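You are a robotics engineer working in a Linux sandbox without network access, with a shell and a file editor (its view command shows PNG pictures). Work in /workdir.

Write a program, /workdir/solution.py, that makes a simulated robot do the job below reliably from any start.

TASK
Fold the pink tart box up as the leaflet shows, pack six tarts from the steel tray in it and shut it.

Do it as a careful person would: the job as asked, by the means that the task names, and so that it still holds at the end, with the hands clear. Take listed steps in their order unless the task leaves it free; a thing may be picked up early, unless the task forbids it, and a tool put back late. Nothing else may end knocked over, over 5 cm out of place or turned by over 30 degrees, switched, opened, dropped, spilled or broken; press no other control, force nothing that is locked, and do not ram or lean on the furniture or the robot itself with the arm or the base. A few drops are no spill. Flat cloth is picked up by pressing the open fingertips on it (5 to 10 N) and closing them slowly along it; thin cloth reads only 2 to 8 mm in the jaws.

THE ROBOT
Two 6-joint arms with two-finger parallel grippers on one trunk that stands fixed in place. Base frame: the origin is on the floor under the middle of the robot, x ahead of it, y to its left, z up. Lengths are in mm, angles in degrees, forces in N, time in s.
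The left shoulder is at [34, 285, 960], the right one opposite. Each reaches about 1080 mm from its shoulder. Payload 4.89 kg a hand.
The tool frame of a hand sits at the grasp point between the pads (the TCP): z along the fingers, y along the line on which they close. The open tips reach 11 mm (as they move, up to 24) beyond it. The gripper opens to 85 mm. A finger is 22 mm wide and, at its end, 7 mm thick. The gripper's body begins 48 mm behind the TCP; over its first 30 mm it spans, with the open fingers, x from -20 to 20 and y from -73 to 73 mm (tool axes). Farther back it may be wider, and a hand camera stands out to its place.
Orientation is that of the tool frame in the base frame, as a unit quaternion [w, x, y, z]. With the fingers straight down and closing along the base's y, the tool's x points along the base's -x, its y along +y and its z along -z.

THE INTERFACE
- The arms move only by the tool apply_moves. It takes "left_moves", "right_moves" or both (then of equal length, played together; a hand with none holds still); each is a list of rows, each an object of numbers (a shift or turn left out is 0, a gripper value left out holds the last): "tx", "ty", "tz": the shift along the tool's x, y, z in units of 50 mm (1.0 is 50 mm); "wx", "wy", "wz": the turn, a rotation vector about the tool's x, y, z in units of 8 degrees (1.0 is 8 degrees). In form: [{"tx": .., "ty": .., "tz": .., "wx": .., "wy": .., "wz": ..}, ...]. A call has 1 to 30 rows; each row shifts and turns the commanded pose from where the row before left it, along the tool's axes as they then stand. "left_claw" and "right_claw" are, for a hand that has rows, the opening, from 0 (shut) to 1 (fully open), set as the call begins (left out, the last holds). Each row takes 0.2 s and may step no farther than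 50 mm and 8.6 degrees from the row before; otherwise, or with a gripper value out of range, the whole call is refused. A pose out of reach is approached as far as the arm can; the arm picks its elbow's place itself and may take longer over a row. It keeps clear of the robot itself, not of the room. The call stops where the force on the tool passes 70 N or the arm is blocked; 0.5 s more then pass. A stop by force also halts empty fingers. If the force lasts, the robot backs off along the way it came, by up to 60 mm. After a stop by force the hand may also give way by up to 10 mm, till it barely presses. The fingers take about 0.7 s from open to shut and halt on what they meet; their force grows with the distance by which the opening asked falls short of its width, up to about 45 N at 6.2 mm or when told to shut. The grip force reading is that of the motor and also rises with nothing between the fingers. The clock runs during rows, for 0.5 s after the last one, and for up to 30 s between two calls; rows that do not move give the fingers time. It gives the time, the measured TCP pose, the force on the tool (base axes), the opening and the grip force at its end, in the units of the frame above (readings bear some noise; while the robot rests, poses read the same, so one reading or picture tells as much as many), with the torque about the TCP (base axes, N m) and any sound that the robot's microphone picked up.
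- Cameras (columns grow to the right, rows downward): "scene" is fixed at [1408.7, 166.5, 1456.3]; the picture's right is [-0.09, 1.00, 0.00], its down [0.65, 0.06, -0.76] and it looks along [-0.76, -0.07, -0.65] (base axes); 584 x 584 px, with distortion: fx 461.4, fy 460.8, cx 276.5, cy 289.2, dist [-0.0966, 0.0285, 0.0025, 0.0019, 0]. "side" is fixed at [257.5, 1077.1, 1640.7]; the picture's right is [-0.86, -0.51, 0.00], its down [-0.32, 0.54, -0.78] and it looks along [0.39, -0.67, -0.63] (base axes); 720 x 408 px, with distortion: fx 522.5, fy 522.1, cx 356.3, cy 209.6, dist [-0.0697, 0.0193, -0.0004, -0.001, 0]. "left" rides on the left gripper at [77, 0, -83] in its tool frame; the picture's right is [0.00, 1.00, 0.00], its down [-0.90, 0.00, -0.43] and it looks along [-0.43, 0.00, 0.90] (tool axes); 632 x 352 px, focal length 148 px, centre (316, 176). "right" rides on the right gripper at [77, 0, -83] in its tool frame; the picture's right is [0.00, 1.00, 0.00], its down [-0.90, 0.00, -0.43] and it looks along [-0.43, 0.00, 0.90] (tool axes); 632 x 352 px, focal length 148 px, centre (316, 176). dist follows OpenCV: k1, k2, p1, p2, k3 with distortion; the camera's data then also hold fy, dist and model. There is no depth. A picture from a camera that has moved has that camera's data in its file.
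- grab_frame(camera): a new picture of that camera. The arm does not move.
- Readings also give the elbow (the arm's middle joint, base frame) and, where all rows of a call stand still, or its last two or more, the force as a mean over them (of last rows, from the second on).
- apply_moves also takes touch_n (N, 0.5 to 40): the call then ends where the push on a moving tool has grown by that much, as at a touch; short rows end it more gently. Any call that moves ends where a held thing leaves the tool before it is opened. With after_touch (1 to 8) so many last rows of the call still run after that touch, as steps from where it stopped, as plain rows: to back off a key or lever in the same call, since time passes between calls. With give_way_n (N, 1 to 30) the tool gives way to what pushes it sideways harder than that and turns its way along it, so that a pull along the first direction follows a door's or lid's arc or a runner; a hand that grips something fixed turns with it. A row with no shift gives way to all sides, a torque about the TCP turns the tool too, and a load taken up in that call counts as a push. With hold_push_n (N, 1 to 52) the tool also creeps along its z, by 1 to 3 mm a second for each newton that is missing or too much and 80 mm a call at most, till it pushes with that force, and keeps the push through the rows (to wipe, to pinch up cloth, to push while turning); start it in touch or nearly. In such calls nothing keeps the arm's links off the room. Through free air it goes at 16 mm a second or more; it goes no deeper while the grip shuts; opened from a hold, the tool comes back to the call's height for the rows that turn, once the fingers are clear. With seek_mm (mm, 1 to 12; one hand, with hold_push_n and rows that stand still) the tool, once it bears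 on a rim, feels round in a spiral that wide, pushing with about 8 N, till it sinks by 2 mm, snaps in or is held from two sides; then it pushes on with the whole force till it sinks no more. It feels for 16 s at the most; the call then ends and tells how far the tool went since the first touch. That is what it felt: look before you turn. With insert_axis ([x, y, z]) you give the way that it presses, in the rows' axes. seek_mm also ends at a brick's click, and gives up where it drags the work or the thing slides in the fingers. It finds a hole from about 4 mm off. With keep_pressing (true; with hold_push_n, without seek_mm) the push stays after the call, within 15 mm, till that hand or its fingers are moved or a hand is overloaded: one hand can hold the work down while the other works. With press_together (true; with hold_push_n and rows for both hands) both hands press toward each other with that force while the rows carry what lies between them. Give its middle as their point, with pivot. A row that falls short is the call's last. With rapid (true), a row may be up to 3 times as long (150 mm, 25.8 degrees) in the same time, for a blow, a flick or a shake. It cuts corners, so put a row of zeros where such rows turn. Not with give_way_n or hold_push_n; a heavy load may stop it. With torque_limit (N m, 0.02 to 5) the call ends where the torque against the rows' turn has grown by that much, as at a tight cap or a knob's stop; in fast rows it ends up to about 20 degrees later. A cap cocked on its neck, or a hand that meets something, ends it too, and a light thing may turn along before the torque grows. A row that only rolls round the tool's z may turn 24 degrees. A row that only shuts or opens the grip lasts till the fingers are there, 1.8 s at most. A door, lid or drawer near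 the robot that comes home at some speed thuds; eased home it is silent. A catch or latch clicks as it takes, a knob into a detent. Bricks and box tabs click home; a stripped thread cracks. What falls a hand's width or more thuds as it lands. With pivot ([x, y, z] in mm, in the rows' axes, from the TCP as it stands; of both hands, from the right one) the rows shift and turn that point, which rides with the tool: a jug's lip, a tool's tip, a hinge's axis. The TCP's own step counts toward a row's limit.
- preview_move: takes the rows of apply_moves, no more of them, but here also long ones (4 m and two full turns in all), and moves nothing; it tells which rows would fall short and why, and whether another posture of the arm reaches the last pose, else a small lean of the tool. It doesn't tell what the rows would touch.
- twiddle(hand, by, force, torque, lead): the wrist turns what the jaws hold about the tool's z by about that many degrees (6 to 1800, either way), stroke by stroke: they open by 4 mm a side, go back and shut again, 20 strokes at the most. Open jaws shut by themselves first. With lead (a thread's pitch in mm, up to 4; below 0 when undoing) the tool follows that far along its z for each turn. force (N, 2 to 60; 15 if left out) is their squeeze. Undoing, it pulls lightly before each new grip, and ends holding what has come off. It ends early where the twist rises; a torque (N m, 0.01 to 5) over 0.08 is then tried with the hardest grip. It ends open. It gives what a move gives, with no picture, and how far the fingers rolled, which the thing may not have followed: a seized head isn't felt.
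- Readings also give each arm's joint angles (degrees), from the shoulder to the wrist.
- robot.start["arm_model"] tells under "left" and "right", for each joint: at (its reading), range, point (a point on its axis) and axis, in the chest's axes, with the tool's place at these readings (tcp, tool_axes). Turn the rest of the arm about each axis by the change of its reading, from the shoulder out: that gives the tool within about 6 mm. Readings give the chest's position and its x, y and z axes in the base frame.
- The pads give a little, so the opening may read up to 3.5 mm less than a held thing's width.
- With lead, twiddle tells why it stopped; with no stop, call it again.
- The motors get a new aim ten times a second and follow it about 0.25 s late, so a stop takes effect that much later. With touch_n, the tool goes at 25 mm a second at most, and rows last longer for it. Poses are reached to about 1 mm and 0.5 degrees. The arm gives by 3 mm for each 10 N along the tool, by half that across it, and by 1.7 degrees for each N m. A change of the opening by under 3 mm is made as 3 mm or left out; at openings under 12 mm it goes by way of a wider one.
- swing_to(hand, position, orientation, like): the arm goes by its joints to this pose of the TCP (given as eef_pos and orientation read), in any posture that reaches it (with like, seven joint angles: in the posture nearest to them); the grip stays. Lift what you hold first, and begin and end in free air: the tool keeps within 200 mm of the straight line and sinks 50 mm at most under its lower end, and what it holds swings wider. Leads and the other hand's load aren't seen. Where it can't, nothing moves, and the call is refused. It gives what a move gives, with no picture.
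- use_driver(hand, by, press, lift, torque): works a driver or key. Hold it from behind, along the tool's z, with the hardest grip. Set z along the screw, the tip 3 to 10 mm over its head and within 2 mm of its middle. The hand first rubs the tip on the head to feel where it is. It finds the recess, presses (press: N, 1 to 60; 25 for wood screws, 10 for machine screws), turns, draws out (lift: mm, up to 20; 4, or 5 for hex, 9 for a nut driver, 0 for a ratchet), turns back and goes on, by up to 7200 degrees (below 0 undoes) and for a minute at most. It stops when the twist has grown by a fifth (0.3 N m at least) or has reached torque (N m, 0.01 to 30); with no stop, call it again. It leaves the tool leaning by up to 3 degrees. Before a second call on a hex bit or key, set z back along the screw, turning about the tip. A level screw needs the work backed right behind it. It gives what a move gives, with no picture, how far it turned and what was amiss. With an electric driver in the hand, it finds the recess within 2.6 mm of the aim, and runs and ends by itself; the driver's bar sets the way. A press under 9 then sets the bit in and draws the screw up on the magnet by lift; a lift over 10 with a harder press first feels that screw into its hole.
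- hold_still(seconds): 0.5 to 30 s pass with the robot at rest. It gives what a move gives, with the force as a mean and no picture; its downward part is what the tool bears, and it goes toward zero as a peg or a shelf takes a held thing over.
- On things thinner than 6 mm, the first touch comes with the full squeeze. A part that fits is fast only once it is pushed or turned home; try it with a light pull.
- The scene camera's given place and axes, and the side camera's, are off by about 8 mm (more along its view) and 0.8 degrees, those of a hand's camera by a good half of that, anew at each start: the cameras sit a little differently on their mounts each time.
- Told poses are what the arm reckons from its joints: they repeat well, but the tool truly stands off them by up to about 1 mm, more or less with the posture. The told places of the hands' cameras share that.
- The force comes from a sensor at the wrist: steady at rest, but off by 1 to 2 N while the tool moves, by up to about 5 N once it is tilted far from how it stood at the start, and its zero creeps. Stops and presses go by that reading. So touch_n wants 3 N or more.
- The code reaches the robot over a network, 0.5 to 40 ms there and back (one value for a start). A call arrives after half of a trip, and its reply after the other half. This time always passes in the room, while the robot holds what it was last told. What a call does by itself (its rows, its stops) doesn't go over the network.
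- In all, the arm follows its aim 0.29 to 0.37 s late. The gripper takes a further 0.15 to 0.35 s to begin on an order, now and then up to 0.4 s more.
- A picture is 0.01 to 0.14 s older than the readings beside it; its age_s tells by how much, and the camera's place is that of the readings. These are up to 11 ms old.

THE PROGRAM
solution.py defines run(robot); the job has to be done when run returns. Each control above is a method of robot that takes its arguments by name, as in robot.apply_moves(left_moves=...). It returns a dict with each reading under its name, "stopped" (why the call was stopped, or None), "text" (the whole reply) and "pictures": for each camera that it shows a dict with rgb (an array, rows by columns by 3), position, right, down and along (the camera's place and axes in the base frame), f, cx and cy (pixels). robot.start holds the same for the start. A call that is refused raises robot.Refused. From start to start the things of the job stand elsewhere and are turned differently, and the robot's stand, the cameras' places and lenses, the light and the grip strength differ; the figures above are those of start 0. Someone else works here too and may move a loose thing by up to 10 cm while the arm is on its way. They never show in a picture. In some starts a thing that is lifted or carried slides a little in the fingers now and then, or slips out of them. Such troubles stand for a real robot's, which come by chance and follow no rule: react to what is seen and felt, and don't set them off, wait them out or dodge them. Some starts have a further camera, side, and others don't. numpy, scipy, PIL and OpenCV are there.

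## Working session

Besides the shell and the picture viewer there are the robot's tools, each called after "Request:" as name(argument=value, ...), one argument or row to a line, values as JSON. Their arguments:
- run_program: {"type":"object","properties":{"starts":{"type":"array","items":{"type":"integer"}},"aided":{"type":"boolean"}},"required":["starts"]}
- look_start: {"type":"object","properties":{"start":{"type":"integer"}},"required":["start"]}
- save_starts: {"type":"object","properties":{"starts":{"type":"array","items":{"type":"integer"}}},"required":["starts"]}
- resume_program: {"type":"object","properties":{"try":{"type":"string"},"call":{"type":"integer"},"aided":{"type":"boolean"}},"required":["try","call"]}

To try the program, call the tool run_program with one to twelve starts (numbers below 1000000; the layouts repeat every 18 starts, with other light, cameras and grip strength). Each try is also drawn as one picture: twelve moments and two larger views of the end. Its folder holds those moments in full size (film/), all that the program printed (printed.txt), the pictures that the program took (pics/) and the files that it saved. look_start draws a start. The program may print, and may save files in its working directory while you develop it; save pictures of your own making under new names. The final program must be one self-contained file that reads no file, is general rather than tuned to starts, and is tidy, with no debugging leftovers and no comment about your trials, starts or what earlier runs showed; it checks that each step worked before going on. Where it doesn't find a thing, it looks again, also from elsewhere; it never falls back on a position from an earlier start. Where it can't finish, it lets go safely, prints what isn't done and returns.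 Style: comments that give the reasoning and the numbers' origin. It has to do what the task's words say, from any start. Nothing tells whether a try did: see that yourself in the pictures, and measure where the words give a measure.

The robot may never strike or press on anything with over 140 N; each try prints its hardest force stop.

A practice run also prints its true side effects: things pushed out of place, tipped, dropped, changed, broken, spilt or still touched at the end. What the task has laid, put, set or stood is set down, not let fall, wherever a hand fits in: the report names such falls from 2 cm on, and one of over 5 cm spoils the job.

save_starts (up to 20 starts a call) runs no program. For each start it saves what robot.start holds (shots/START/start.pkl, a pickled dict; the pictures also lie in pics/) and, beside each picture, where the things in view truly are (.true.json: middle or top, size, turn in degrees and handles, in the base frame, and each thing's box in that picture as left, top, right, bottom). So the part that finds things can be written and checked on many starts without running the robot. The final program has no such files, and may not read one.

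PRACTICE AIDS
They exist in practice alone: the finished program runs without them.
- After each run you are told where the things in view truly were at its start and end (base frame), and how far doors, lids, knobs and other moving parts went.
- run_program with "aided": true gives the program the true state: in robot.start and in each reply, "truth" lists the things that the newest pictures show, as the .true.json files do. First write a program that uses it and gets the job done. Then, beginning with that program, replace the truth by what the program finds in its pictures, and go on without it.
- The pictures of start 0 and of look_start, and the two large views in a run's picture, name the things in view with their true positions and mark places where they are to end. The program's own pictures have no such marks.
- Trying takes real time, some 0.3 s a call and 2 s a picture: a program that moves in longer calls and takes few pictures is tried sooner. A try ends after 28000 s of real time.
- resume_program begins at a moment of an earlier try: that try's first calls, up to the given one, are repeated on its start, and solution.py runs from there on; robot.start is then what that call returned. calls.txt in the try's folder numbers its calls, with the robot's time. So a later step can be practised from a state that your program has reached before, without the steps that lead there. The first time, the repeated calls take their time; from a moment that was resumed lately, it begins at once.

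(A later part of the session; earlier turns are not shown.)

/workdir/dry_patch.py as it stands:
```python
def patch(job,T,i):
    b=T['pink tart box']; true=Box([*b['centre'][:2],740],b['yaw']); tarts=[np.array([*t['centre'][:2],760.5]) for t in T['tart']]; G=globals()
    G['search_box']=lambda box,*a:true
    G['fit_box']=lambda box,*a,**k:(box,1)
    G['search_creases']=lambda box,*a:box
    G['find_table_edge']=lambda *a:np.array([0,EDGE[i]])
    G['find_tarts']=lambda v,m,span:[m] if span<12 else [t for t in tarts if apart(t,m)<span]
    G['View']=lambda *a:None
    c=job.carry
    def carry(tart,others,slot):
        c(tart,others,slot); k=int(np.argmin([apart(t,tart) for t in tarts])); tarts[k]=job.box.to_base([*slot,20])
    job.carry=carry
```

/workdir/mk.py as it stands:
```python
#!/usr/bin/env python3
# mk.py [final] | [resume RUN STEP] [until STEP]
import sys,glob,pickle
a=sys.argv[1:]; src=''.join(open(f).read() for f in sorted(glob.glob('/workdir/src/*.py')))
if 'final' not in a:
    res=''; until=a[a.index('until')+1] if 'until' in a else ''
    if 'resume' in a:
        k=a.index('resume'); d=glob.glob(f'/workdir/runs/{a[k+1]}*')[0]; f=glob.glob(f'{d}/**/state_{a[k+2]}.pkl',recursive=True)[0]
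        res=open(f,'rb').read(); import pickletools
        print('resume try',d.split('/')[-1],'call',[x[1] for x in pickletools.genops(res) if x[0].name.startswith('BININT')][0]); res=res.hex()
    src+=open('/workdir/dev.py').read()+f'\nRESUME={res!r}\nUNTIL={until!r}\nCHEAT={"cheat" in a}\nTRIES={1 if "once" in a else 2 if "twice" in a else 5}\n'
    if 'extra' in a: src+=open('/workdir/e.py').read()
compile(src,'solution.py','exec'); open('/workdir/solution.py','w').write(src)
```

```bash
cd /workdir && ls && wc -l src/*.py mk.py dev.py dry.py dry_patch.py rp.py && cat src/a_geom.py
```

```text
__pycache__
dev.py
dry.py
dry_patch.py
dv.py
e.py
e_full1.py
geo.py
kin.py
lay.py
lib.py
lib_v1.py
mk.py
mk.sh
mo.py
mont.py
pics
rp.py
runs
shots
solution.py
src
src_v1
start0
steps.py
steps_v1.py
t1.py
t10.py
t11.py
t12.py
t2.py
t3.py
t4.py
t5.py
t6.py
t7.py
t8.py
t9.py
tl.sh
v
  155 src/a_geom.py
  248 src/b_vision.py
  141 src/c_arms.py
  663 src/d_job.py
   13 mk.py
   95 dev.py
   55 dry.py
   12 dry_patch.py
   24 rp.py
 1406 total
import copy
import itertools
import re

import cv2
import numpy as np
from scipy.optimize import least_squares
from scipy.spatial.transform import Rotation

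HANDS = ('left', 'right')
UP = np.array([0., 0., 1.])
DOWN = np.diag([-1., 1., -1.])      # tool axes with the fingers down, closing along y


class Trouble(Exception):
    """A step that could not be made to work."""


def sind(angle):
    return np.sin(np.radians(angle))


def cosd(angle):
    return np.cos(np.radians(angle))


def rot(axis, angle):
    """Rotation by degrees about 'x', 'y', 'z' or a unit vector."""
    axis = np.eye(3)['xyz'.index(axis)] if isinstance(axis, str) else np.asarray(axis, float)
    return Rotation.from_rotvec(np.radians(angle) * axis).as_matrix()


def apart(a, b):
    """The distance between two points as seen from above."""
    return np.hypot(a[0] - b[0], a[1] - b[1])


def unit(vectors):
    return vectors / np.maximum(np.linalg.norm(vectors, axis=-1, keepdims=True), 1e-9)


# ---------------------------------------------------------------------------------- the box
# Box frame: origin under the middle of the base, +y towards the lid, +x away from the robot.
# The sizes are those of the flat blank, measured in pictures of it.

CARD = 2.0                          # thickness
SIDE_X, SIDE = 101.0, 53.0          # crease and height of a side
EAR_Y = 72.8                        # creases of the ears
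WALL_Y, WALL = 75.6, 52.6           # creases and height of the front and the back wall
TOP, INNER = 5.6, 51.5              # the front wall's top strip and its inner wall
LID_X, LID = 97.0, 142.5            # half width and depth of the lid
WING, FLAP = 45.5, 45.8
LID_Y = WALL_Y + WALL
FLAP_Y = LID_Y + LID
FRONT_Y = -WALL_Y + TOP / 2         # middle of the finished, double front wall
NEAR_FAR = (('near', -1), ('far', 1))


def blank_panels():
    """name -> (parent, point on the crease, direction from it to the free edge, outline)."""
    def strip(x0, y0, y1, x1=None):
        return [(-x0, y0), (x0, y0), (x1 or x0, y1), (-(x1 or x0), y1)]

    top_y = -LID_Y - TOP
    panels = {
        'base': (None, None, None, strip(SIDE_X, -WALL_Y, WALL_Y)),
        'front wall': ('base', (0, -WALL_Y), (0, -1), strip(SIDE_X, -WALL_Y, -LID_Y)),
        'wall top': ('front wall', (0, -LID_Y), (0, -1), strip(SIDE_X, -LID_Y, top_y)),
        'inner wall': ('wall top', (0, top_y), (0, -1), strip(99, top_y, top_y - INNER, 96)),
        'back wall': ('base', (0, WALL_Y), (0, 1), strip(SIDE_X, WALL_Y, LID_Y)),
        'lid': ('back wall', (0, LID_Y), (0, 1), strip(LID_X, LID_Y, FLAP_Y)),
        'flap': ('lid', (0, FLAP_Y), (0, 1), strip(93.5, FLAP_Y, FLAP_Y + FLAP, 81.5))}
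    edge, tip = SIDE_X + SIDE, LID_X + WING
    side = [(SIDE_X, -EAR_Y), (edge, -EAR_Y), (edge, EAR_Y), (SIDE_X, EAR_Y)]
    ear = [(103, EAR_Y), (152.5, EAR_Y), (152.5, 112), (143, 132.2), (103, 132.2)]
    wing = [(LID_X, 134), (117, 144.5), (132, 161), (tip, 185), (tip, 248.5), (LID_X, 266.5)]
    tab = np.add([(38, 0), (76, 0), (74, -3), (40, -3)], (0, top_y - INNER))
    for name, sx in NEAR_FAR:
        panels[f'{name} tab'] = ('inner wall', (0, top_y - INNER), (0, -1), np.multiply(tab, (sx, 1)))
        panels[f'{name} side'] = ('base', (sx * SIDE_X, 0), (sx, 0), np.multiply(side, (sx, 1)))
        panels[f'{name} wing'] = ('lid', (sx * LID_X, 0), (sx, 0), np.multiply(wing, (sx, 1)))
        for end, sy in (('front', -1), ('back', 1)):
            panels[f'{name} {end} ear'] = (f'{name} side', (0, sy * EAR_Y), (0, sy),
                                           np.multiply(ear, (sx, sy)))
    return {name: (*rest, np.array(outline, float)) for name, (*rest, outline) in panels.items()}


def rim_points(spacing=5):
    """Points along the panels' outlines: the panel's number, the point, its edge's direction."""
    rows = []
    for number, (*_, outline) in enumerate(PANELS.values()):
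        for a, b in zip(outline, np.roll(outline, -1, 0)):
            count = int(np.linalg.norm(b - a) / spacing)
            rows += [(number, *(a + (b - a) * k / count), CARD / 2, *unit(b - a), 0)
                     for k in range(1, count)]
    rows = np.array(rows)
    return rows[:, 0].astype(int), rows[:, 1:4], rows[:, 4:]


PANELS = blank_panels()
RIM_PANEL, RIM_POINT, RIM_ALONG = rim_points()


class Box:
    """Where the box is (origin, yaw) and how far each crease is folded."""

    def __init__(self, origin, yaw):
        self.origin, self.yaw = np.array(origin, float), float(yaw)
        self.angles = dict.fromkeys(list(PANELS)[1:], 0.)

    @property
    def axes(self):
        return rot('z', self.yaw)

    def to_base(self, points):
        return self.origin + np.asarray(points, float) @ self.axes.T

    def from_base(self, points):
        return (np.asarray(points, float) - self.origin) @ self.axes

    def moved(self, origin, yaw):
        other = copy.deepcopy(self)
        other.origin, other.yaw = np.array(origin, float), float(yaw)
        return other

    def folded(self, angles):
        other = copy.deepcopy(self)
        other.angles.update(angles)
        return other

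    def distance(self, other):
        """About how far the card has moved from one pose to the other."""
        return apart(self.origin, other.origin) + 2 * abs(self.yaw - other.yaw)

    def frames(self):
        """Turn and shift of each panel, from the flat blank to the base frame."""
        frames = {}
        for name, (parent, crease, out, _) in PANELS.items():
            if parent is None:
                frames[name] = self.axes, self.origin
                continue
            turn, shift = frames[parent]
            fold, pivot = rot([out[1], -out[0], 0], self.angles[name]), np.r_[crease, CARD / 2]
            frames[name] = turn @ fold, shift + turn @ (pivot - fold @ pivot)
        return tuple(np.array(part) for part in zip(*frames.values()))

    def place(self, panels, points):
        """Points of the flat blank, each on its panel, in the base frame."""
        turns, shifts = self.frames()
        return np.einsum('nij,nj->ni', turns[panels], points) + shifts[panels]

    def faces(self):
        """The corners of both faces of each panel in the base frame."""
        return [np.array([[x, y, z] for z in (0, CARD) for x, y in outline]) @ turn.T + shift
                for turn, shift, (*_, outline) in zip(*self.frames(), PANELS.values())]
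```

```bash
cd /workdir && cat src/b_vision.py
```

```text
# ---------------------------------------------------------------------------------- seeing

NEAREST = 15                        # mm; whatever is closer to the lens is left out
# The right half of the open gripper as its own camera sees it, in pixels from the middle column.
GRIPPER = np.array([(0, 268), (58, 268), (46, 222), (48, 196), (68, 196), (108, 240), (160, 246), (270, 352)])


class View:
    """A picture of a hand's camera, and what each of its pixels shows."""

    def __init__(self, hand, picture, mounts, jaws_open=True):
        self.hand, self.f = hand, picture['f']
        self.middle = np.array([picture['cx'], picture['cy']]) - 0.5
        self.told = (np.array(picture['position'], float),
                     np.array([picture[axis] for axis in ('right', 'down', 'along')], float).T)
        self.remount(mounts[hand] if mounts else np.zeros(6))
        self.rgb = cv2.GaussianBlur(picture['rgb'].astype(np.float32), (0, 0), 0.6) + 3
        red, green, blue = cv2.split(self.rgb)
        self.redness, self.blueness = np.log(red / green), np.log(blue / green)
        self.light = red
        # Colour ratios hold in light and shade. Pink card has as much blue as green (-0.07),
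        # wood (-0.55) and carpet far less; robot and tray are not red at all. Glare can
        # bleach the card, so blown-out white counts as card.
        self.ground = (self.blueness < -0.28) & (red > 30)
        card = (self.blueness > -0.28) & (red > 0.33 * np.percentile(red, 95)) & (self.redness < 0.8) & (
            (self.redness > 0.17) | (red > 245))
        # 1 is card, -1 is not, 0 may be hidden card: both hands stay in the picture's lower part.
        self.kind = card.astype(np.float32) - (self.ground | (~card & (np.arange(len(red))[:, None] < 190)))
        cv2.fillPoly(self.kind, [np.r_[GRIPPER, GRIPPER[::-1] * (-1, 1)] + (red.shape[1] // 2, 0)], 0)
        self.kind[190:] *= jaws_open

    def remount(self, mount):
        """Correct the told camera pose by a turn (degrees) and a shift in its own axes."""
        place, axes = self.told
        self.place = place + axes @ mount[3:]
        self.axes = axes @ Rotation.from_rotvec(np.radians(mount[:3])).as_matrix()

    def project(self, points):
        """Pixels of points; far outside the picture for those behind the lens."""
        local = (points - self.place) @ self.axes
        pixels = self.middle + self.f * local[..., :2] / np.maximum(local[..., 2:], NEAREST)
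        return np.where(local[..., 2:] > NEAREST, pixels, -999.)

    def on_level(self, pixels, z):
        """Where the rays of pixels meet the level z."""
        rays = np.c_[(np.asarray(pixels) - self.middle) / self.f, np.ones(len(pixels))] @ self.axes.T
        return self.place + rays * (z - self.place[2]) / np.minimum(rays[:, 2:], -1e-3)

    @staticmethod
    def sample(image, pixels):
        """The image at pixels (rows by columns by 2), 0 outside it."""
        return cv2.remap(image, pixels.astype(np.float32), None, cv2.INTER_LINEAR)

    def silhouette(self, box):
        """The pixels that the box covers."""
        mask = np.zeros(self.kind.shape, np.uint8)
        for corners in box.faces():
            local = (corners - self.place) @ self.axes
            ahead = local[:, 2] > NEAREST
            cuts = [a + (b - a) * (NEAREST - a[2]) / (b[2] - a[2])
                    for a in local[ahead] for b in local[~ahead]]
            local = np.array([*local[ahead], *cuts])
            if len(local):
                pixels = self.middle + self.f * local[:, :2] / local[:, 2:]
                cv2.fillConvexPoly(mask, cv2.convexHull((pixels * 16).astype(np.int32)), 1, shift=4)
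        return mask.astype(np.float32)

    def agreement(self, box):
        """Card pixels less ground pixels within the box's silhouette."""
        return float((self.silhouette(box) * self.kind).sum())


class Edges:
    """Points on the box's silhouette in one view, matched to card-to-ground steps in it."""

    def __init__(self, view, box, reach):
        self.view = view
        turns, _ = box.frames()
        points = box.place(RIM_PANEL, RIM_POINT)
        along = np.einsum('nij,nj->ni', turns[RIM_PANEL], RIM_ALONG)
        pixels = view.project(points)
        normals = unit((view.project(points + along) - pixels)[:, ::-1] * (1, -1))
        # Either face of the card may make the silhouette, on either side of the edge.
        to_face = view.project(points + turns[RIM_PANEL][:, :, 2] * CARD / 2) - pixels
        index, normals = np.tile(np.arange(len(points)), 2), np.r_[normals, -normals]
        face = np.sign((to_face[index] * normals).sum(1))
        pixels = pixels[index] + face[:, None] * to_face[index]
        cover = view.sample(view.silhouette(box) + 1, self.ray(pixels, normals, [-2, 2, 4]))
        outer = (cover[:, 0] > 1.7) & (abs(cover[:, 1:] - 1) < 0.3).all(1)
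        index, pixels, normals, face = index[outer], pixels[outer], normals[outer], face[outer]
        offset, found, self.sides = self.steps(pixels, normals, reach)
        self.panels = RIM_PANEL[index[found]]
        self.points = (RIM_POINT[index] + face[:, None] * [0, 0, CARD / 2])[found]
        self.normals = normals[found]
        self.targets = (pixels + normals * offset[:, None])[found]

    @staticmethod
    def ray(pixels, normals, offsets):
        return pixels[:, None] + normals[:, None] * np.asarray(offsets, float)[..., None]

    def steps(self, pixels, normals, reach):
        """Offset of the step along each normal; whether there is one; what lies 3 pixels in and out."""
        if not len(pixels):
            return np.zeros(0), np.zeros(0, bool), np.zeros((0, 2))
        view, offsets = self.view, np.arange(-reach, reach + 0.1, 0.5)
        kind = view.sample(view.kind, self.ray(pixels, normals, np.arange(-reach - 3, reach + 3.1, 0.5)))
        count = len(offsets)
        inside = sum(kind[:, k:k + count] for k in range(4)) / 4
        outside = sum(kind[:, k:k + count] for k in range(9, 13)) / 4
        step = inside - outside
        offset = offsets[np.argmax(step - 0.01 * abs(offsets), 1)]
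        # Unmix each pixel across the step into the colours on its two sides: the card's share
        # adds up to the step's place, whatever the blur and the shadow along the edge.
        for _ in range(2):
            colours = view.sample(view.rgb, self.ray(pixels, normals, offset[:, None] + np.arange(-3, 3.1, 0.5)))
            ends = np.stack([colours[:, :2].mean(1), colours[:, -2:].mean(1)], 1)
            shares = np.maximum(colours[:, 2:-2] @ np.linalg.pinv(ends), 1e-6)
            offset = offset - 2.25 + 0.5 * (shares[..., 0] / shares.sum(2)).sum(1)
        return offset, (step.max(1) > 1.5) & (abs(offset) < reach + 1), kind[:, [count // 2, count // 2 + 12]]

    def errors(self, box):
        """Distance in pixels of the model's edge points from their steps."""
        pixels = self.view.project(box.place(self.panels, self.points))
        return ((pixels - self.targets) * self.normals).sum(1)


def fit_box(box, views, creases=(), mounts=None, reaches=(8, 4, 2)):
    """Adjust the box's pose and the named creases to the silhouettes in the views.

    With mounts the table's height is adjusted too, and these corrections of the cameras, in place.
    Returns the box and the share of its visible silhouette that fits.
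    """
    hands = sorted({view.hand for view in views}) if mounts else []
    # Weak priors keep what the views don't show where it was: 5 mm, 2 and 5 degrees for
    # place, yaw and creases, and the stated 0.5 degrees and 5 mm for a camera's mount. The
    # last value is how far blur widens the card, in pixels.
    spread = np.r_[5, 5, 5 if mounts else 1e-3, 2, [5] * len(creases), [.5, .5, .5, 5, 5, 5] * len(hands), .2]
    values = np.r_[box.origin, box.yaw, [box.angles[name] for name in creases],
                   np.ravel([mounts[hand] for hand in hands]), 0]
    prior = values.copy()
    prior[4 + len(creases):] = 0

    def unpack(values):
        fitted = box.moved(values[:3], values[3])
        fitted.angles.update(zip(creases, values[4:]))
        for hand, mount in zip(hands, values[4 + len(creases):-1].reshape(-1, 6)):
            mounts[hand] = mount.copy()
        for view in views if mounts else ():
            view.remount(mounts[view.hand])
        return fitted

    def errors(scaled):
        values = prior + scaled * spread
        fitted = unpack(values)
        return np.concatenate([(each.errors(fitted) + values[-1]) / 0.5 for each in edges] + [scaled])

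    for reach in reaches:
        edges = [Edges(view, unpack(values), reach) for view in views]
        values = prior + spread * least_squares(errors, (values - prior) / spread, loss='soft_l1',
                                                max_nfev=12).x
    fitted = unpack(values)
    sides = np.concatenate([Edges(view, fitted, 1).sides for view in views])
    return fitted, (sides * (1, -1) > 0.7).all(1).sum() / ((abs(sides) > 0.7).all(1).sum() + 10)


def search_box(box, views, xs, ys, yaws):
    """The pose, out of a grid round the box's own, that puts most of its edge points on card."""
    inner = np.array([PANELS[name][3].mean(0) for name in PANELS])[RIM_PANEL]
    points = np.c_[RIM_POINT[:, :2] + 8 * unit(inner - RIM_POINT[:, :2]), RIM_POINT[:, 2]]
    points = box.from_base(box.place(RIM_PANEL, points))[::4]
    origins = box.origin + np.array([[x, y, 0] for x in xs for y in ys])
    scores = np.array([sum(view.sample(view.kind, view.project(
        origins[:, None] + points @ rot('z', box.yaw + yaw).T)).mean(1) for view in views) for yaw in yaws])
    turn, place = np.unravel_index(scores.argmax(), scores.shape)
    return box.moved(origins[place], box.yaw + yaws[turn])


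def search_creases(box, views, names):
    """The box with these creases at the angles that cover most card and least ground.

    The angles it has are kept unless others are clearly better: a panel that leans in is not to
    be told from the card behind it.
    """
    def agreement(box):
        return sum(view.agreement(box) for view in views)

    ranges = [range(-54, 91, 12) if name.endswith(' ear') else range(0, 121, 8) for name in names]
    best = max((box.folded(dict(zip(names, angles))) for angles in itertools.product(*ranges)), key=agreement)
    return best if agreement(best) > agreement(box) + 120 else box


def level_grid(xs, ys, z):
    return np.stack(np.broadcast_arrays(xs[:, None], ys[None], z), -1)


def find_table_edge(views, box):
    """Slope and offset of the line x(y) where the red floor ends and the table begins."""
    xs, ys = box.origin[0] + np.arange(-380., 60), box.origin[1] + np.arange(-450., 500, 10)
    points = []
    for view in views:
        pixels = view.project(level_grid(xs, ys, box.origin[2]))
        # The step lies where the green is halfway between floor and wood.
        floor, wood, green = (view.sample(image.astype(np.float32), pixels).T for image in (
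            view.ground & (view.redness > 0.7), view.ground & (view.redness < 0.55), view.rgb[..., 1]))
        for y, is_floor, is_wood, values in zip(ys, floor, wood, green):
            step = np.convolve(is_floor, np.ones(15), 'valid')[:-24] + np.convolve(
                is_wood, np.ones(15), 'valid')[24:]
            if step.max() > 29:
                first = int(np.median(np.flatnonzero(step > 29))) + 10
                across = values[first:first + 19]
                if across[-1] > 1.3 * across[0]:
                    shares = np.clip((across[-1] - across) / (across[-1] - across[0]), 0, 1)
                    points.append((xs[first] - 0.5 + shares.sum(), y))
    if len(points) < 20:
        raise Trouble("the table's edge is not to be seen")
    x, y = np.transpose(points)
    return least_squares(lambda line: np.polyval(line, y) - x, [0, np.median(x)], loss='cauchy').x


def find_tarts(view, middle, span):
    """The tarts within span of middle, whose z is the level of their tops; the clearest first.

    A tart is a disc of jam, 19 mm in radius, with a yellow rim on all sides. Red and blue over
    green add up to -0.3 on pastry and to 0.3 or more on jam, even where glare has paled it.
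    """
    steps = np.arange(-span - 25., span + 26)
    grid = level_grid(middle[0] + steps, middle[1] + steps, middle[2])
    pixels = view.project(grid)
    x, y = np.mgrid[-25:26, -25:26]
    radius = np.hypot(x, y)

    def mean(image, inner, outer, sector=True):
        ring = (np.clip(np.minimum(radius - inner, outer - radius) + 0.5, 0, 1) * sector).astype(np.float32)
        return cv2.filter2D(image, -1, ring / ring.sum())

    redness, blueness, light = (view.sample(image, pixels) for image in (view.redness, view.blueness, view.light))
    jam = np.minimum(redness + blueness, 0.3)
    rim = np.max([mean(jam, 19.5, 24, way > 0.8 * radius) for way in (x, -x, y, -y)], 0)
    likely = ((mean(jam, -1, 15) - rim > 0.12) & (mean(redness, -1, 15) > 0.4) & (mean(light, -1, 15) > 45)
              & (mean(blueness, 19.5, 23) < -0.22) & (mean(blueness, -1, 13) > -0.36))
    score = likely * (mean(jam, 13, 18) - mean(jam, 19, 23))
    tarts = []
    while score.max() > 0.1:
        tarts.append(grid.reshape(-1, 3)[score.argmax()])
        score[np.linalg.norm(grid - tarts[-1], axis=2) < 40] = 0
    return [tart for tart in tarts if np.linalg.norm(tart - middle) <= span]
```

```bash
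cd /workdir && cat src/c_arms.py
```

```text
# ---------------------------------------------------------------------------------- moving

OPEN = 85.0                         # the jaws' full opening
STIFFNESS = 2.6                     # N per mm that the tool stays behind its commanded pose


def tilted(yaw=0, lean=0, pull=0):
    """Tool axes: fingers down, turned by yaw, their tips then swung to +y (lean) and +x (pull)."""
    return rot('y', -pull) @ rot('x', lean) @ rot('z', yaw) @ DOWN


def fingertip(width=0, x=0, y=0):
    """A point level with the fingertips, in tool axes; they reach less far as the jaws open."""
    return np.array([x, y, np.interp(width, [21, 42, 64, OPEN], [24, 22.2, 17.7, 11])])


def lowest_corner(axes):
    """The corner or edge of the shut fingertips, 22 by 14 mm, that comes down first."""
    return fingertip(0, *-np.sign(axes[2, :2].round(3)) * (11, 7))


class Arms:
    """Takes the hands through poses, each a pair of TCP and tool axes in the base frame."""

    def __init__(self, robot):
        self.robot, self.now, self.aim, self.clicks = robot, robot.start, {}, 0
        self.shoulders = {hand: np.add(robot.start['chest position'], robot.start['arm_model'][hand]['point'][0])
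                          for hand in HANDS}
        self.sync(*HANDS)

    def pose(self, hand):
        w, *xyz = self.now[f'{hand}_orientation']
        return np.array(self.now[f'{hand}_eef_pos'], float), Rotation.from_quat([*xyz, w]).as_matrix()

    def force(self, hand):
        return np.array(self.now[f'{hand}_contact_force'], float)

    def width(self, hand):
        return self.now[f'{hand}_gripper_width']

    def lean_needed(self, hand, point, axes, about):
        """By how much the tool has to turn about an axis, wrist towards the robot, to reach a point."""
        shoulder = self.shoulders[hand]
        for lean in range(45):
            # From the arm's model: the wrist lies 266 mm behind the tips, 133 mm beside the arm's
            # plane and 100 mm beyond two links that stretch to 817 mm.
            wrist = point - 266 * rot(about, lean) @ axes[:, 2]
            if np.hypot(np.sqrt(apart(wrist, shoulder) ** 2 - 133 ** 2) - 100, wrist[2] - shoulder[2]) < 803:
                break
        return lean

    def within_reach(self, hand, point, axes):
        """The axes, leaning back towards the shoulder as far as it takes to reach a point."""
        about = unit(np.cross(point - self.shoulders[hand], UP))
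        return rot(about, self.lean_needed(hand, point, axes, about)) @ axes

    def sync(self, *hands):
        """Rows go on from the commanded pose: in free air or after a stop, that is the measured one."""
        self.aim.update({hand: self.pose(hand) for hand in hands})

    def call(self, control, **arguments):
        self.now = {**self.now, **getattr(self.robot, control)(**arguments)}
        self.clicks += sum(line.count('click') for line in self.now['text'].splitlines() if 'heard' in line)

    def divide(self, paths, step):
        """The paths, of equal length, cut into steps that a row may take."""
        poses = {hand: [self.aim[hand]] for hand in paths}
        for k in range(max(map(len, paths.values()))):
            legs = {}
            for hand, path in paths.items():
                (start, axes), (end, end_axes) = poses[hand][-1], path[min(k, len(path) - 1)]
                legs[hand] = start, axes, end - start, Rotation.from_matrix(axes.T @ end_axes).as_rotvec()
            count = int(max(max(np.linalg.norm(shift) / step, np.degrees(np.linalg.norm(turn)) / 8)
                            for *_, shift, turn in legs.values()) - 1e-6) + 1
            for hand, (start, axes, shift, turn) in legs.items():
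                poses[hand] += [(start + shift * t, axes @ Rotation.from_rotvec(turn * t).as_matrix())
                                for t in np.arange(1, count + 1) / count]
        return poses

    @staticmethod
    def row(start, end):
        shift = start[1].T @ (end[0] - start[0]) / 50
        turn = Rotation.from_matrix(start[1].T @ end[1]).as_rotvec(degrees=True) / 8
        return dict(zip(('tx', 'ty', 'tz', 'wx', 'wy', 'wz'), np.r_[shift, turn].round(7).tolist()))

    def move(self, paths, step=40, claws=None, rest=0, on_loss=None, **options):
        """Move the hands along their paths together, and rest for some rows. False after a touch."""
        options.update({f'{hand}_claw': width / OPEN for hand, width in (claws or {}).items()})
        poses = self.divide(paths, step)
        poses = {hand: path + path[-1:] * rest for hand, path in poses.items()}
        for first in range(0, len(next(iter(poses.values()))) - 1, 30):
            part = {hand: path[first:first + 31] for hand, path in poses.items()}
            self.call('apply_moves', **options, **{
                f'{hand}_moves': list(map(self.row, path, path[1:])) for hand, path in part.items()})
            stop = self.now['stopped']
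            if not stop:
                self.aim.update({hand: path[-1] for hand, path in part.items()})
                continue
            self.sync(*paths)
            if 'held thing' in stop:
                # Card that snaps over and soft pastry set this stop off too: on_loss checks by eye.
                if on_loss:
                    on_loss()
                row = first + int(re.search(r'row (\d+)', stop)[1])
                return self.move({hand: path[row:] for hand, path in poses.items()}, step, on_loss=on_loss, **options)
            if 'touch_n' in options:
                return False
            raise Trouble(f'an arm was {stop}')
        return True

    def go(self, hand, *path, claw=None, **options):
        return self.move({hand: path}, claws={} if claw is None else {hand: claw}, **options)

    def shifted(self, hand, shift):
        place, axes = self.aim[hand]
        return place + shift, axes

    def push(self, hand, direction, force, *path, **options):
        """Push along direction with a steady force, standing still or along a path."""
        axis = self.aim[hand][1].T @ direction
        self.go(hand, *path or [self.aim[hand]], hold_push_n=force, insert_axis=axis.tolist(), **options)
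        self.sync(hand)
        self.aim[hand] = self.shifted(hand, -direction * (self.force(hand) @ direction) / STIFFNESS)

    def travel(self, goals, over, claws=None):
        """Go through free air, up to the height over, across and down, and check the arrival."""
        self.sync(*goals)
        paths = {hand: [(np.r_[place[:2], max(place[2], over)], axes) for place, axes in (self.aim[hand], goal)]
                 + [goal] for hand, goal in goals.items()}
        self.move(paths, claws=claws, rest=1)
        self.sync(*goals)
        for hand, (place, _) in goals.items():
            if np.linalg.norm(self.aim[hand][0] - place) > 6:
                raise Trouble(f'the {hand} hand cannot get to {place.round()}')

    def rise(self, *hands, by=60):
        """Ease off whatever the hands press on, straight up."""
        self.move({hand: [self.shifted(hand, [0, 0, by])] for hand in hands}, step=15)
        self.sync(*hands)
```

```bash
cd /workdir && sed -n 1,340p src/d_job.py
```

```text
# ---------------------------------------------------------------------------------- the job

TABLE = 740.0                       # a table's usual height: a first guess for pictures to refine
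EDGE_X = -60.0                      # where the table's edge runs under the box while it is folded
TART, TART_TOP = 24.0, 16.5         # a tart's radius, and the level of its jam above its foot
TART_GRIP = 43                      # this opening squeezes pastry with about 3 N; it dents from 7
TRAY_FLOOR, TRAY_RIM = 4.0, 65.0    # the tray reaches this far from a tart's middle at most
SIDES = ('near side', 'far side')
EARS = tuple(f'{name} {end} ear' for end in ('back', 'front') for name, _ in NEAR_FAR)
FRONT = ('front wall', 'wall top')
LID_FLAPS = ('near wing', 'far wing', 'flap')
BACK = ('back wall', 'lid')
# Places in the box, 54 mm or more apart, which lets the fingers in on a diagonal. Those come
# first that leave most room for a hand that leans back to reach far.
SLOTS = ((57, 33), (1, 33), (57, -21), (1, -21), (-55, 33), (-55, -21))


class Crease:
    """Poses for folding a panel: d runs from its crease to the side it folds to, z upward."""

    def __init__(self, job, point, heading, length):
        self.job, self.point, self.turn, self.length = job, np.r_[point, 0.], rot('z', heading), length

    @property
    def inward(self):
        return self.job.box.axes @ self.turn[:, 0]

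    def at(self, d, z, axes, offset, along=0):
        return self.job.at(self.point + self.turn @ [d, along, z], axes, offset)

    @staticmethod
    def face(angle, distance):
        """d and z of a point on the panel's outer face."""
        return (-distance * cosd(angle) - sind(angle) * CARD / 2,
                distance * sind(angle) + (1 - cosd(angle)) * CARD / 2)


class Job:
    def __init__(self, robot):
        self.robot, self.arms = robot, Arms(robot)
        self.mounts = None              # corrections of the cameras' told poses, once known
        self.box = Box([750, 100, TABLE], 0)
        self.edge = None                # the table's edge, as slope and offset of x(y)
        self.tarts = []                 # where tarts were seen outside the box
        self.pins = set()               # the hands that are holding the box down

    # ------------------------------------------------------------------ poses

    def at(self, point, axes, offset=fingertip()):
        """The pose that puts a point of the tool on a point of the box frame."""
        return self.box.to_base(point - axes @ offset), self.box.axes @ axes

    def reaching(self, hand, point, *angles):
        """The axes of tilted(*angles), leaning back too if a point of the box frame is far."""
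        return self.box.axes.T @ self.arms.within_reach(hand, self.box.to_base(point), self.box.axes @ tilted(*angles))

    def over(self, spot, z, axes):
        """The pose with the shut fingers' lowest corner z above a spot."""
        return self.at([*spot, z], axes, lowest_corner(axes))

    def lookout(self, hand, x, y, z, *angles):
        return self.at([x, y, z], self.reaching(hand, [x, y, z - 24], *angles), np.zeros(3))

    def along_box(self, hand, y, z=135):
        """A lookout over the box's middle line, from where both sides stand out against the ground."""
        return self.lookout(hand, 0, y, z, -90 if hand == 'left' else 90)

    def travel(self, claws=None, **goals):
        # 115 mm keeps the tips well above the walls.
        self.arms.travel(goals, self.box.origin[2] + 115, claws)

    # ------------------------------------------------------------------ looking

    def view(self, hand):
        self.arms.call('grab_frame', camera=hand)
        return View(hand, self.arms.now['pictures'][hand], self.mounts, self.arms.width(hand) > OPEN - 3)

    def views_from(self, **poses):
        self.travel(dict.fromkeys(poses, OPEN), **poses)
        return [self.view(hand) for hand in poses]

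    def fit(self, box, views, creases=()):
        """Until the cameras are calibrated, their mounts and the table's height have to give too."""
        if self.mounts:
            return fit_box(box, views, creases)
        return fit_box(box, views, creases, {hand: np.zeros(6) for hand in HANDS}, (12, 6, 3, 2))

    def measure(self, views, creases=()):
        """Fit the box and the named creases to the views; search round its place if it isn't there."""
        for search in (False, True):
            box = self.box
            if search:
                box = search_box(box, views, *[np.arange(-150, 151, 10)] * 2, np.arange(-40, 41, 5))
            box = self.fit(box, views)[0]
            for name in creases:
                box = search_creases(box, views, [each for each in creases if each in (name, PANELS[name][0])])
            # An ear turned well in has no silhouette to fit.
            box, share = self.fit(box, views, [each for each in creases if each not in EARS or box.angles[each] < 30])
            if share > 0.7:
                self.box = box
                return True
        return False

    def survey(self, creases=()):
        """Look the box over from two places; again if it has moved, from higher up if it isn't seen."""
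        higher = 0
        for _ in range(5):
            if self.box.angles['back wall'] > 15:
                views = (self.views_from(right=self.lookout('right', -130, 0, 190 + higher, 0, 0, 40))
                         + self.views_from(right=self.along_box('right', -50 - higher / 2, 135 + higher)))
            else:
                views = self.views_from(left=self.along_box('left', 85, 135 + higher),
                                        right=self.along_box('right', -75, 135 + higher))
            before = self.box
            found = self.measure(views, creases)
            if found and not higher and self.box.distance(before) < 20:
                return views
            higher = 0 if found else 90
        raise Trouble('the box is not to be seen')

    def inspect(self, y, creases):
        """Measure creases with the left camera while the right hand pins the box."""
        if not self.measure(self.views_from(left=self.along_box('left', y)), creases):
            raise Trouble('the box is not to be seen')

    def confirm(self, *hands):
        """Make sure, from where these hands are, that nobody has moved the box."""
        box, share = self.fit(self.box, [self.view(hand) for hand in hands])
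        if share < 0.6 or box.distance(self.box) > (7 if self.mounts else 22):
            raise Trouble('the box has been moved')

    def require(self, creases, least):
        for name in creases:
            if self.box.angles[name] < least:
                raise Trouble(f'the {name} stands at {self.box.angles[name]:.0f} degrees')

    def in_box(self, point):
        return (abs(self.box.from_base(point)[:2]) < (SIDE_X, WALL_Y)).all()

    def survey_tarts(self, wanted):
        """Look for tarts where they were last seen, then over the table to the right of the box."""
        level, y = self.box.origin[2], self.box.origin[1]
        places = [(np.polyval(self.edge, y) + ahead, y + aside, yaw) for ahead, aside, yaw in (
            (130, -340, 0), (220, -400, 50), (130, -240, -50), (150, -480, 0))]
        if self.tarts:
            places.insert(0, (*np.median(self.tarts, 0)[:2] + (30, 0), 0))
        found = []
        for x, y, yaw in places:
            place = np.array([x, y, level + 190])
            view, = self.views_from(right=(place, self.arms.within_reach('right', place - 24 * UP, tilted(yaw))))
            found += [tart for tart in find_tarts(view, np.array([x, y, level + TRAY_FLOOR + TART_TOP]), 300)
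                      if not self.in_box(tart) and all(apart(tart, other) > 40 for other in found)]
            if len(found) >= wanted:
                break
        self.tarts = found[:wanted]

    # ------------------------------------------------------------------ holding the box

    def pin(self, hand, spot, force=40):
        """Hold the card down with the shut fingers, which lean away from the other hand; that one watches."""
        other, side = ('left', 1) if hand == 'right' else ('right', -1)
        axes = self.reaching(hand, [*spot, 0], 0, 45 * side)
        self.travel({hand: 0, other: OPEN}, **{hand: self.over(spot, 62, axes),
                                               other: self.along_box(other, spot[1] + 80 * side)})
        self.confirm(other)
        if not self.arms.go(hand, self.over(spot, 7, axes), touch_n=8):
            raise Trouble('something is in the way of the finger')
        self.pins.add(hand)
        self.arms.push(hand, -UP, force, rest=3, keep_pressing=True)
        self.confirm(other)

    def unpin(self):
        if self.pins:
            self.arms.rise(*self.pins)
            self.pins.clear()

    def let_go(self):
        """Free the box and lift the hands off it, a pinning one last."""
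        free = [hand for hand in HANDS if hand not in self.pins]
        self.arms.move({hand: [self.arms.aim[hand]] for hand in free}, rest=4,
                       claws={hand: min(OPEN, self.arms.width(hand) + 14) for hand in free})
        self.arms.rise(*free, by=90)
        self.unpin()

    def drag(self, origin, yaw):
        """Slide the blank with two fingers; they slip by a tenth, so they go that much further."""
        flat = self.box.angles['near side'] < 15
        spots = {'left': (0, 200), 'right': (-15, -100) if flat else (0, 10)}
        axes = {hand: self.reaching(hand, [*spots[hand], 0], 0, lean) for hand, lean in zip(HANDS, (-25, 25))}

        def poses(z):
            return {hand: self.over(spots[hand], z, axes[hand]) for hand in HANDS}

        def sink(z, **options):
            return self.arms.move({hand: [pose] for hand, pose in poses(z).items()}, **options)

        self.travel(dict.fromkeys(HANDS, 0), **poses(62))
        self.confirm(*HANDS)
        if not sink(18, touch_n=8) or sink(-12, step=5, touch_n=5):
            raise Trouble('the fingers do not come down on the card')
        level = min(self.box.from_base(place + turned @ lowest_corner(axes[hand]))[2]
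                    for hand, (place, turned) in self.arms.aim.items())
        self.confirm(*HANDS)
        start, path = self.box, []
        for share in np.linspace(0, 1.1, 12):
            self.box = start.moved(start.origin + share * (origin - start.origin),
                                   start.yaw + share * (yaw - start.yaw))
            path.append(poses(level - 6))               # 6 mm deeper than the touch: about 12 N
        self.box = start.moved(origin, yaw)
        self.arms.move({hand: [each[hand] for each in path] for hand in HANDS}, step=8)
        self.arms.rise(*HANDS)

    def edge_at(self, y):
        """Where the table's edge passes y in the box frame."""
        x, y, _ = self.box.to_base([0, y, 0])
        return np.polyval(self.edge, y) - x

    def place_at_edge(self, inside, outline, y):
        """A place square to the table's edge, from y on to the left, where outline clears the tray."""
        slope, offset = self.edge
        box = self.box.moved([offset + slope * y + inside, y, self.box.origin[2]], -np.degrees(np.arctan(slope)))
        gaps = [np.linalg.norm(np.maximum(abs(box.from_base(tart)[:2]) - corner, 0))
                for tart in self.tarts for corner in outline]
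        if min(gaps, default=np.inf) < TRAY_RIM + 15 and y < 400:
            return self.place_at_edge(inside, outline, y + 10)
        return box.origin, box.yaw

    def bring_to_edge(self):
        """Lay the blank along the table's edge, overhanging, where both arms reach all of it."""
        for _ in range(6):
            origin, yaw = self.place_at_edge(-EDGE_X, [(154, 133), (100, 188)], 130)
            if max(abs(self.edge_at(y) - EDGE_X) for y in (-200, 290)) < 12 and abs(origin - self.box.origin)[1] < 30:
                return
            # The tray must not be in the way, wherever it is by now.
            self.survey_tarts(len(SLOTS))
            self.drag(*self.place_at_edge(-EDGE_X, [(154, 133), (100, 188)], 130))
            self.survey()
        raise Trouble("the blank does not slide to the table's edge")

    # ------------------------------------------------------------------ getting ready

    def find_things(self):
        """Find the blank, the table's edge and the tray, at first in the pictures of the start."""
        views = [View(hand, self.robot.start['pictures'][hand], None) for hand in HANDS]
        for place in ([600, 150, 330], [600, 350, 280], [650, 0, 280], None):
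            found = search_box(self.box, views, np.arange(-300, 301, 16), np.arange(-400, 401, 16),
                               np.arange(-60, 61, 6))
            found, share = self.fit(found, views)
            if share > 0.7:
                break
            if place is None:
                raise Trouble('the blank is not to be seen')
            views = self.views_from(left=(place + TABLE * UP, DOWN))
        self.box, self.edge = found, find_table_edge(views, found)
        self.tarts = find_tarts(views[-1], found.origin + (0, -350, TRAY_FLOOR + TART_TOP), 300)

    def get_ready(self):
        """Correct both cameras' mounts on the blank; views from all round tell tilt from shift."""
        self.bring_to_edge()
        self.travel(right=self.lookout('right', -30, -280, 200))
        views = [self.views_from(left=self.lookout('left', *pose))[0] for pose in (
            (0, 120, 170, -70), (20, 60, 130, 0, -35), (20, 60, 190), (20, 0, 170, 70))]
        self.travel(left=self.lookout('left', 0, 300, 200))
        views += [self.views_from(right=self.lookout('right', *pose))[0] for pose in (
            (0, -40, 170, -70), (0, -30, 190), (20, 0, 130, 0, 35), (-20, -60, 170, 70))]
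        mounts = {hand: np.zeros(6) for hand in HANDS}
        box, share = fit_box(self.box, views, (), mounts, (12, 6, 3, 2))
        if share < 0.9:
            raise Trouble('the views of the blank do not agree')
        self.box, self.mounts, self.edge = box, mounts, find_table_edge(views, box)

    # ------------------------------------------------------------------ folding

    def lift_edge(self, crease, axes, front):
        """Lift a panel off the table by friction on its cut edge.

        Both fingertips stand on the table, one pushing at the edge with 14 N. The hand rolls to
        raise that finger and with it the edge, then swivels so that the edge passes to the other
        finger, well above its tip; that one carries it up along its arc.
        """
        arms, length, inward = self.arms, crease.length, crease.inward
        first = fingertip(30, front, -2 * front)        # outer corner of the first finger

        def pose(d, z, roll, swivel, along=22):
            turn = crease.turn @ rot('x', roll) @ rot('z', swivel) @ crease.turn.T
            return crease.at(d, z, turn @ axes, first, along)

        self.travel({'left': 30}, left=pose(-length - 6, 20, 0, -3))
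        arms.go('left', pose(-length - 6, 5, 0, -3))
        arms.go('left', pose(-length - 6, -5, 0, -3), step=2, touch_n=3)
        arms.go('left', arms.shifted('left', 5 * inward - 0.5 * UP), step=6)
        arms.push('left', inward, 14, rest=1, keep_pressing=True)
        place, turned = arms.aim['left']
        d, along, z = (self.box.from_base(place + turned @ first) - crease.point) @ crease.turn
        span = 44                                       # from corner to corner of the two fingers
        path = [pose(d, z + span * sind(roll) + 0.15 * roll, roll, -3, along) for roll in (1, 2, 3.5, 5, 7)]
        z += span * sind(7) + 1
        path += [pose(d - max(0, span * sind(swivel)), z, 7, swivel, along) for swivel in (-1, 1, 3)]
        d -= span * sind(3)
        path += [pose(d + length * (cosd(7) - cosd(angle)), z + length * (sind(angle) - sind(7)), 7, 3, along)
                 for angle in (9, 12, 15, 18, 22, 26, 30, 34, 38)]
        arms.push('left', inward, 14, *path)

    def fold_panel(self, name, crease, peak, hold=2):
        """Fold a panel with the left hand's finger edges: card keeps a good half of its fold."""
        # The camera stays on the robot's side, so on the far side it goes ahead of the fingers.
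        far = crease.turn[0, 0] < -0.5
        axes, front = (DOWN, 11) if far else (crease.turn @ DOWN, -11)
        length, angle = crease.length, self.box.angles[name]

        def pose(d, z):
            return crease.at(d, z, axes, fingertip(30, front))

        if angle < 15:
            self.lift_edge(crease, axes, front)
            path = []
        else:
            self.travel({'left': 30}, left=pose(-length - 8, 20))
            path = [pose(-length - 8, 4)] + [
                pose(3 - length * cosd(step), max(4, length * sind(step) - 12)) for step in range(15, 50, 8)]
        reach = length - 9
        arc = [pose(*crease.face(step, reach)) for step in (90, 110, 130, 145, 158) if step < peak]
        path += [pose(-0.62 * length, 0.61 * length), pose(-0.38 * length, 0.72 * length), *arc]
        path += [pose(reach, 7.5), pose(reach, 1)] if peak == 180 else [pose(*crease.face(peak, reach))]
        self.arms.go('left', *path, step=13, rest=hold)
        self.arms.go('left', *arc[::-1], pose(-12, length + 2), pose(-12, 100), step=22)

    def fold_until(self, name, crease, peak, least, y):
        """Fold a panel, and again if it springs back too far: the longer a fold is held, the more stays."""
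        for hold in (6 if peak == 180 else 2, 25, 60):
            if self.box.angles[name] >= least:
                return
            self.fold_panel(name, crease, peak, hold)
            ears = [ear for ear in EARS if PANELS[ear][0] == name]
            self.box.angles.update({name: peak / 2}, **dict.fromkeys(ears, -40))    # the floor bends ears back
            self.inspect(y, [name, *ears[:1]])
        self.require([name], least)
```

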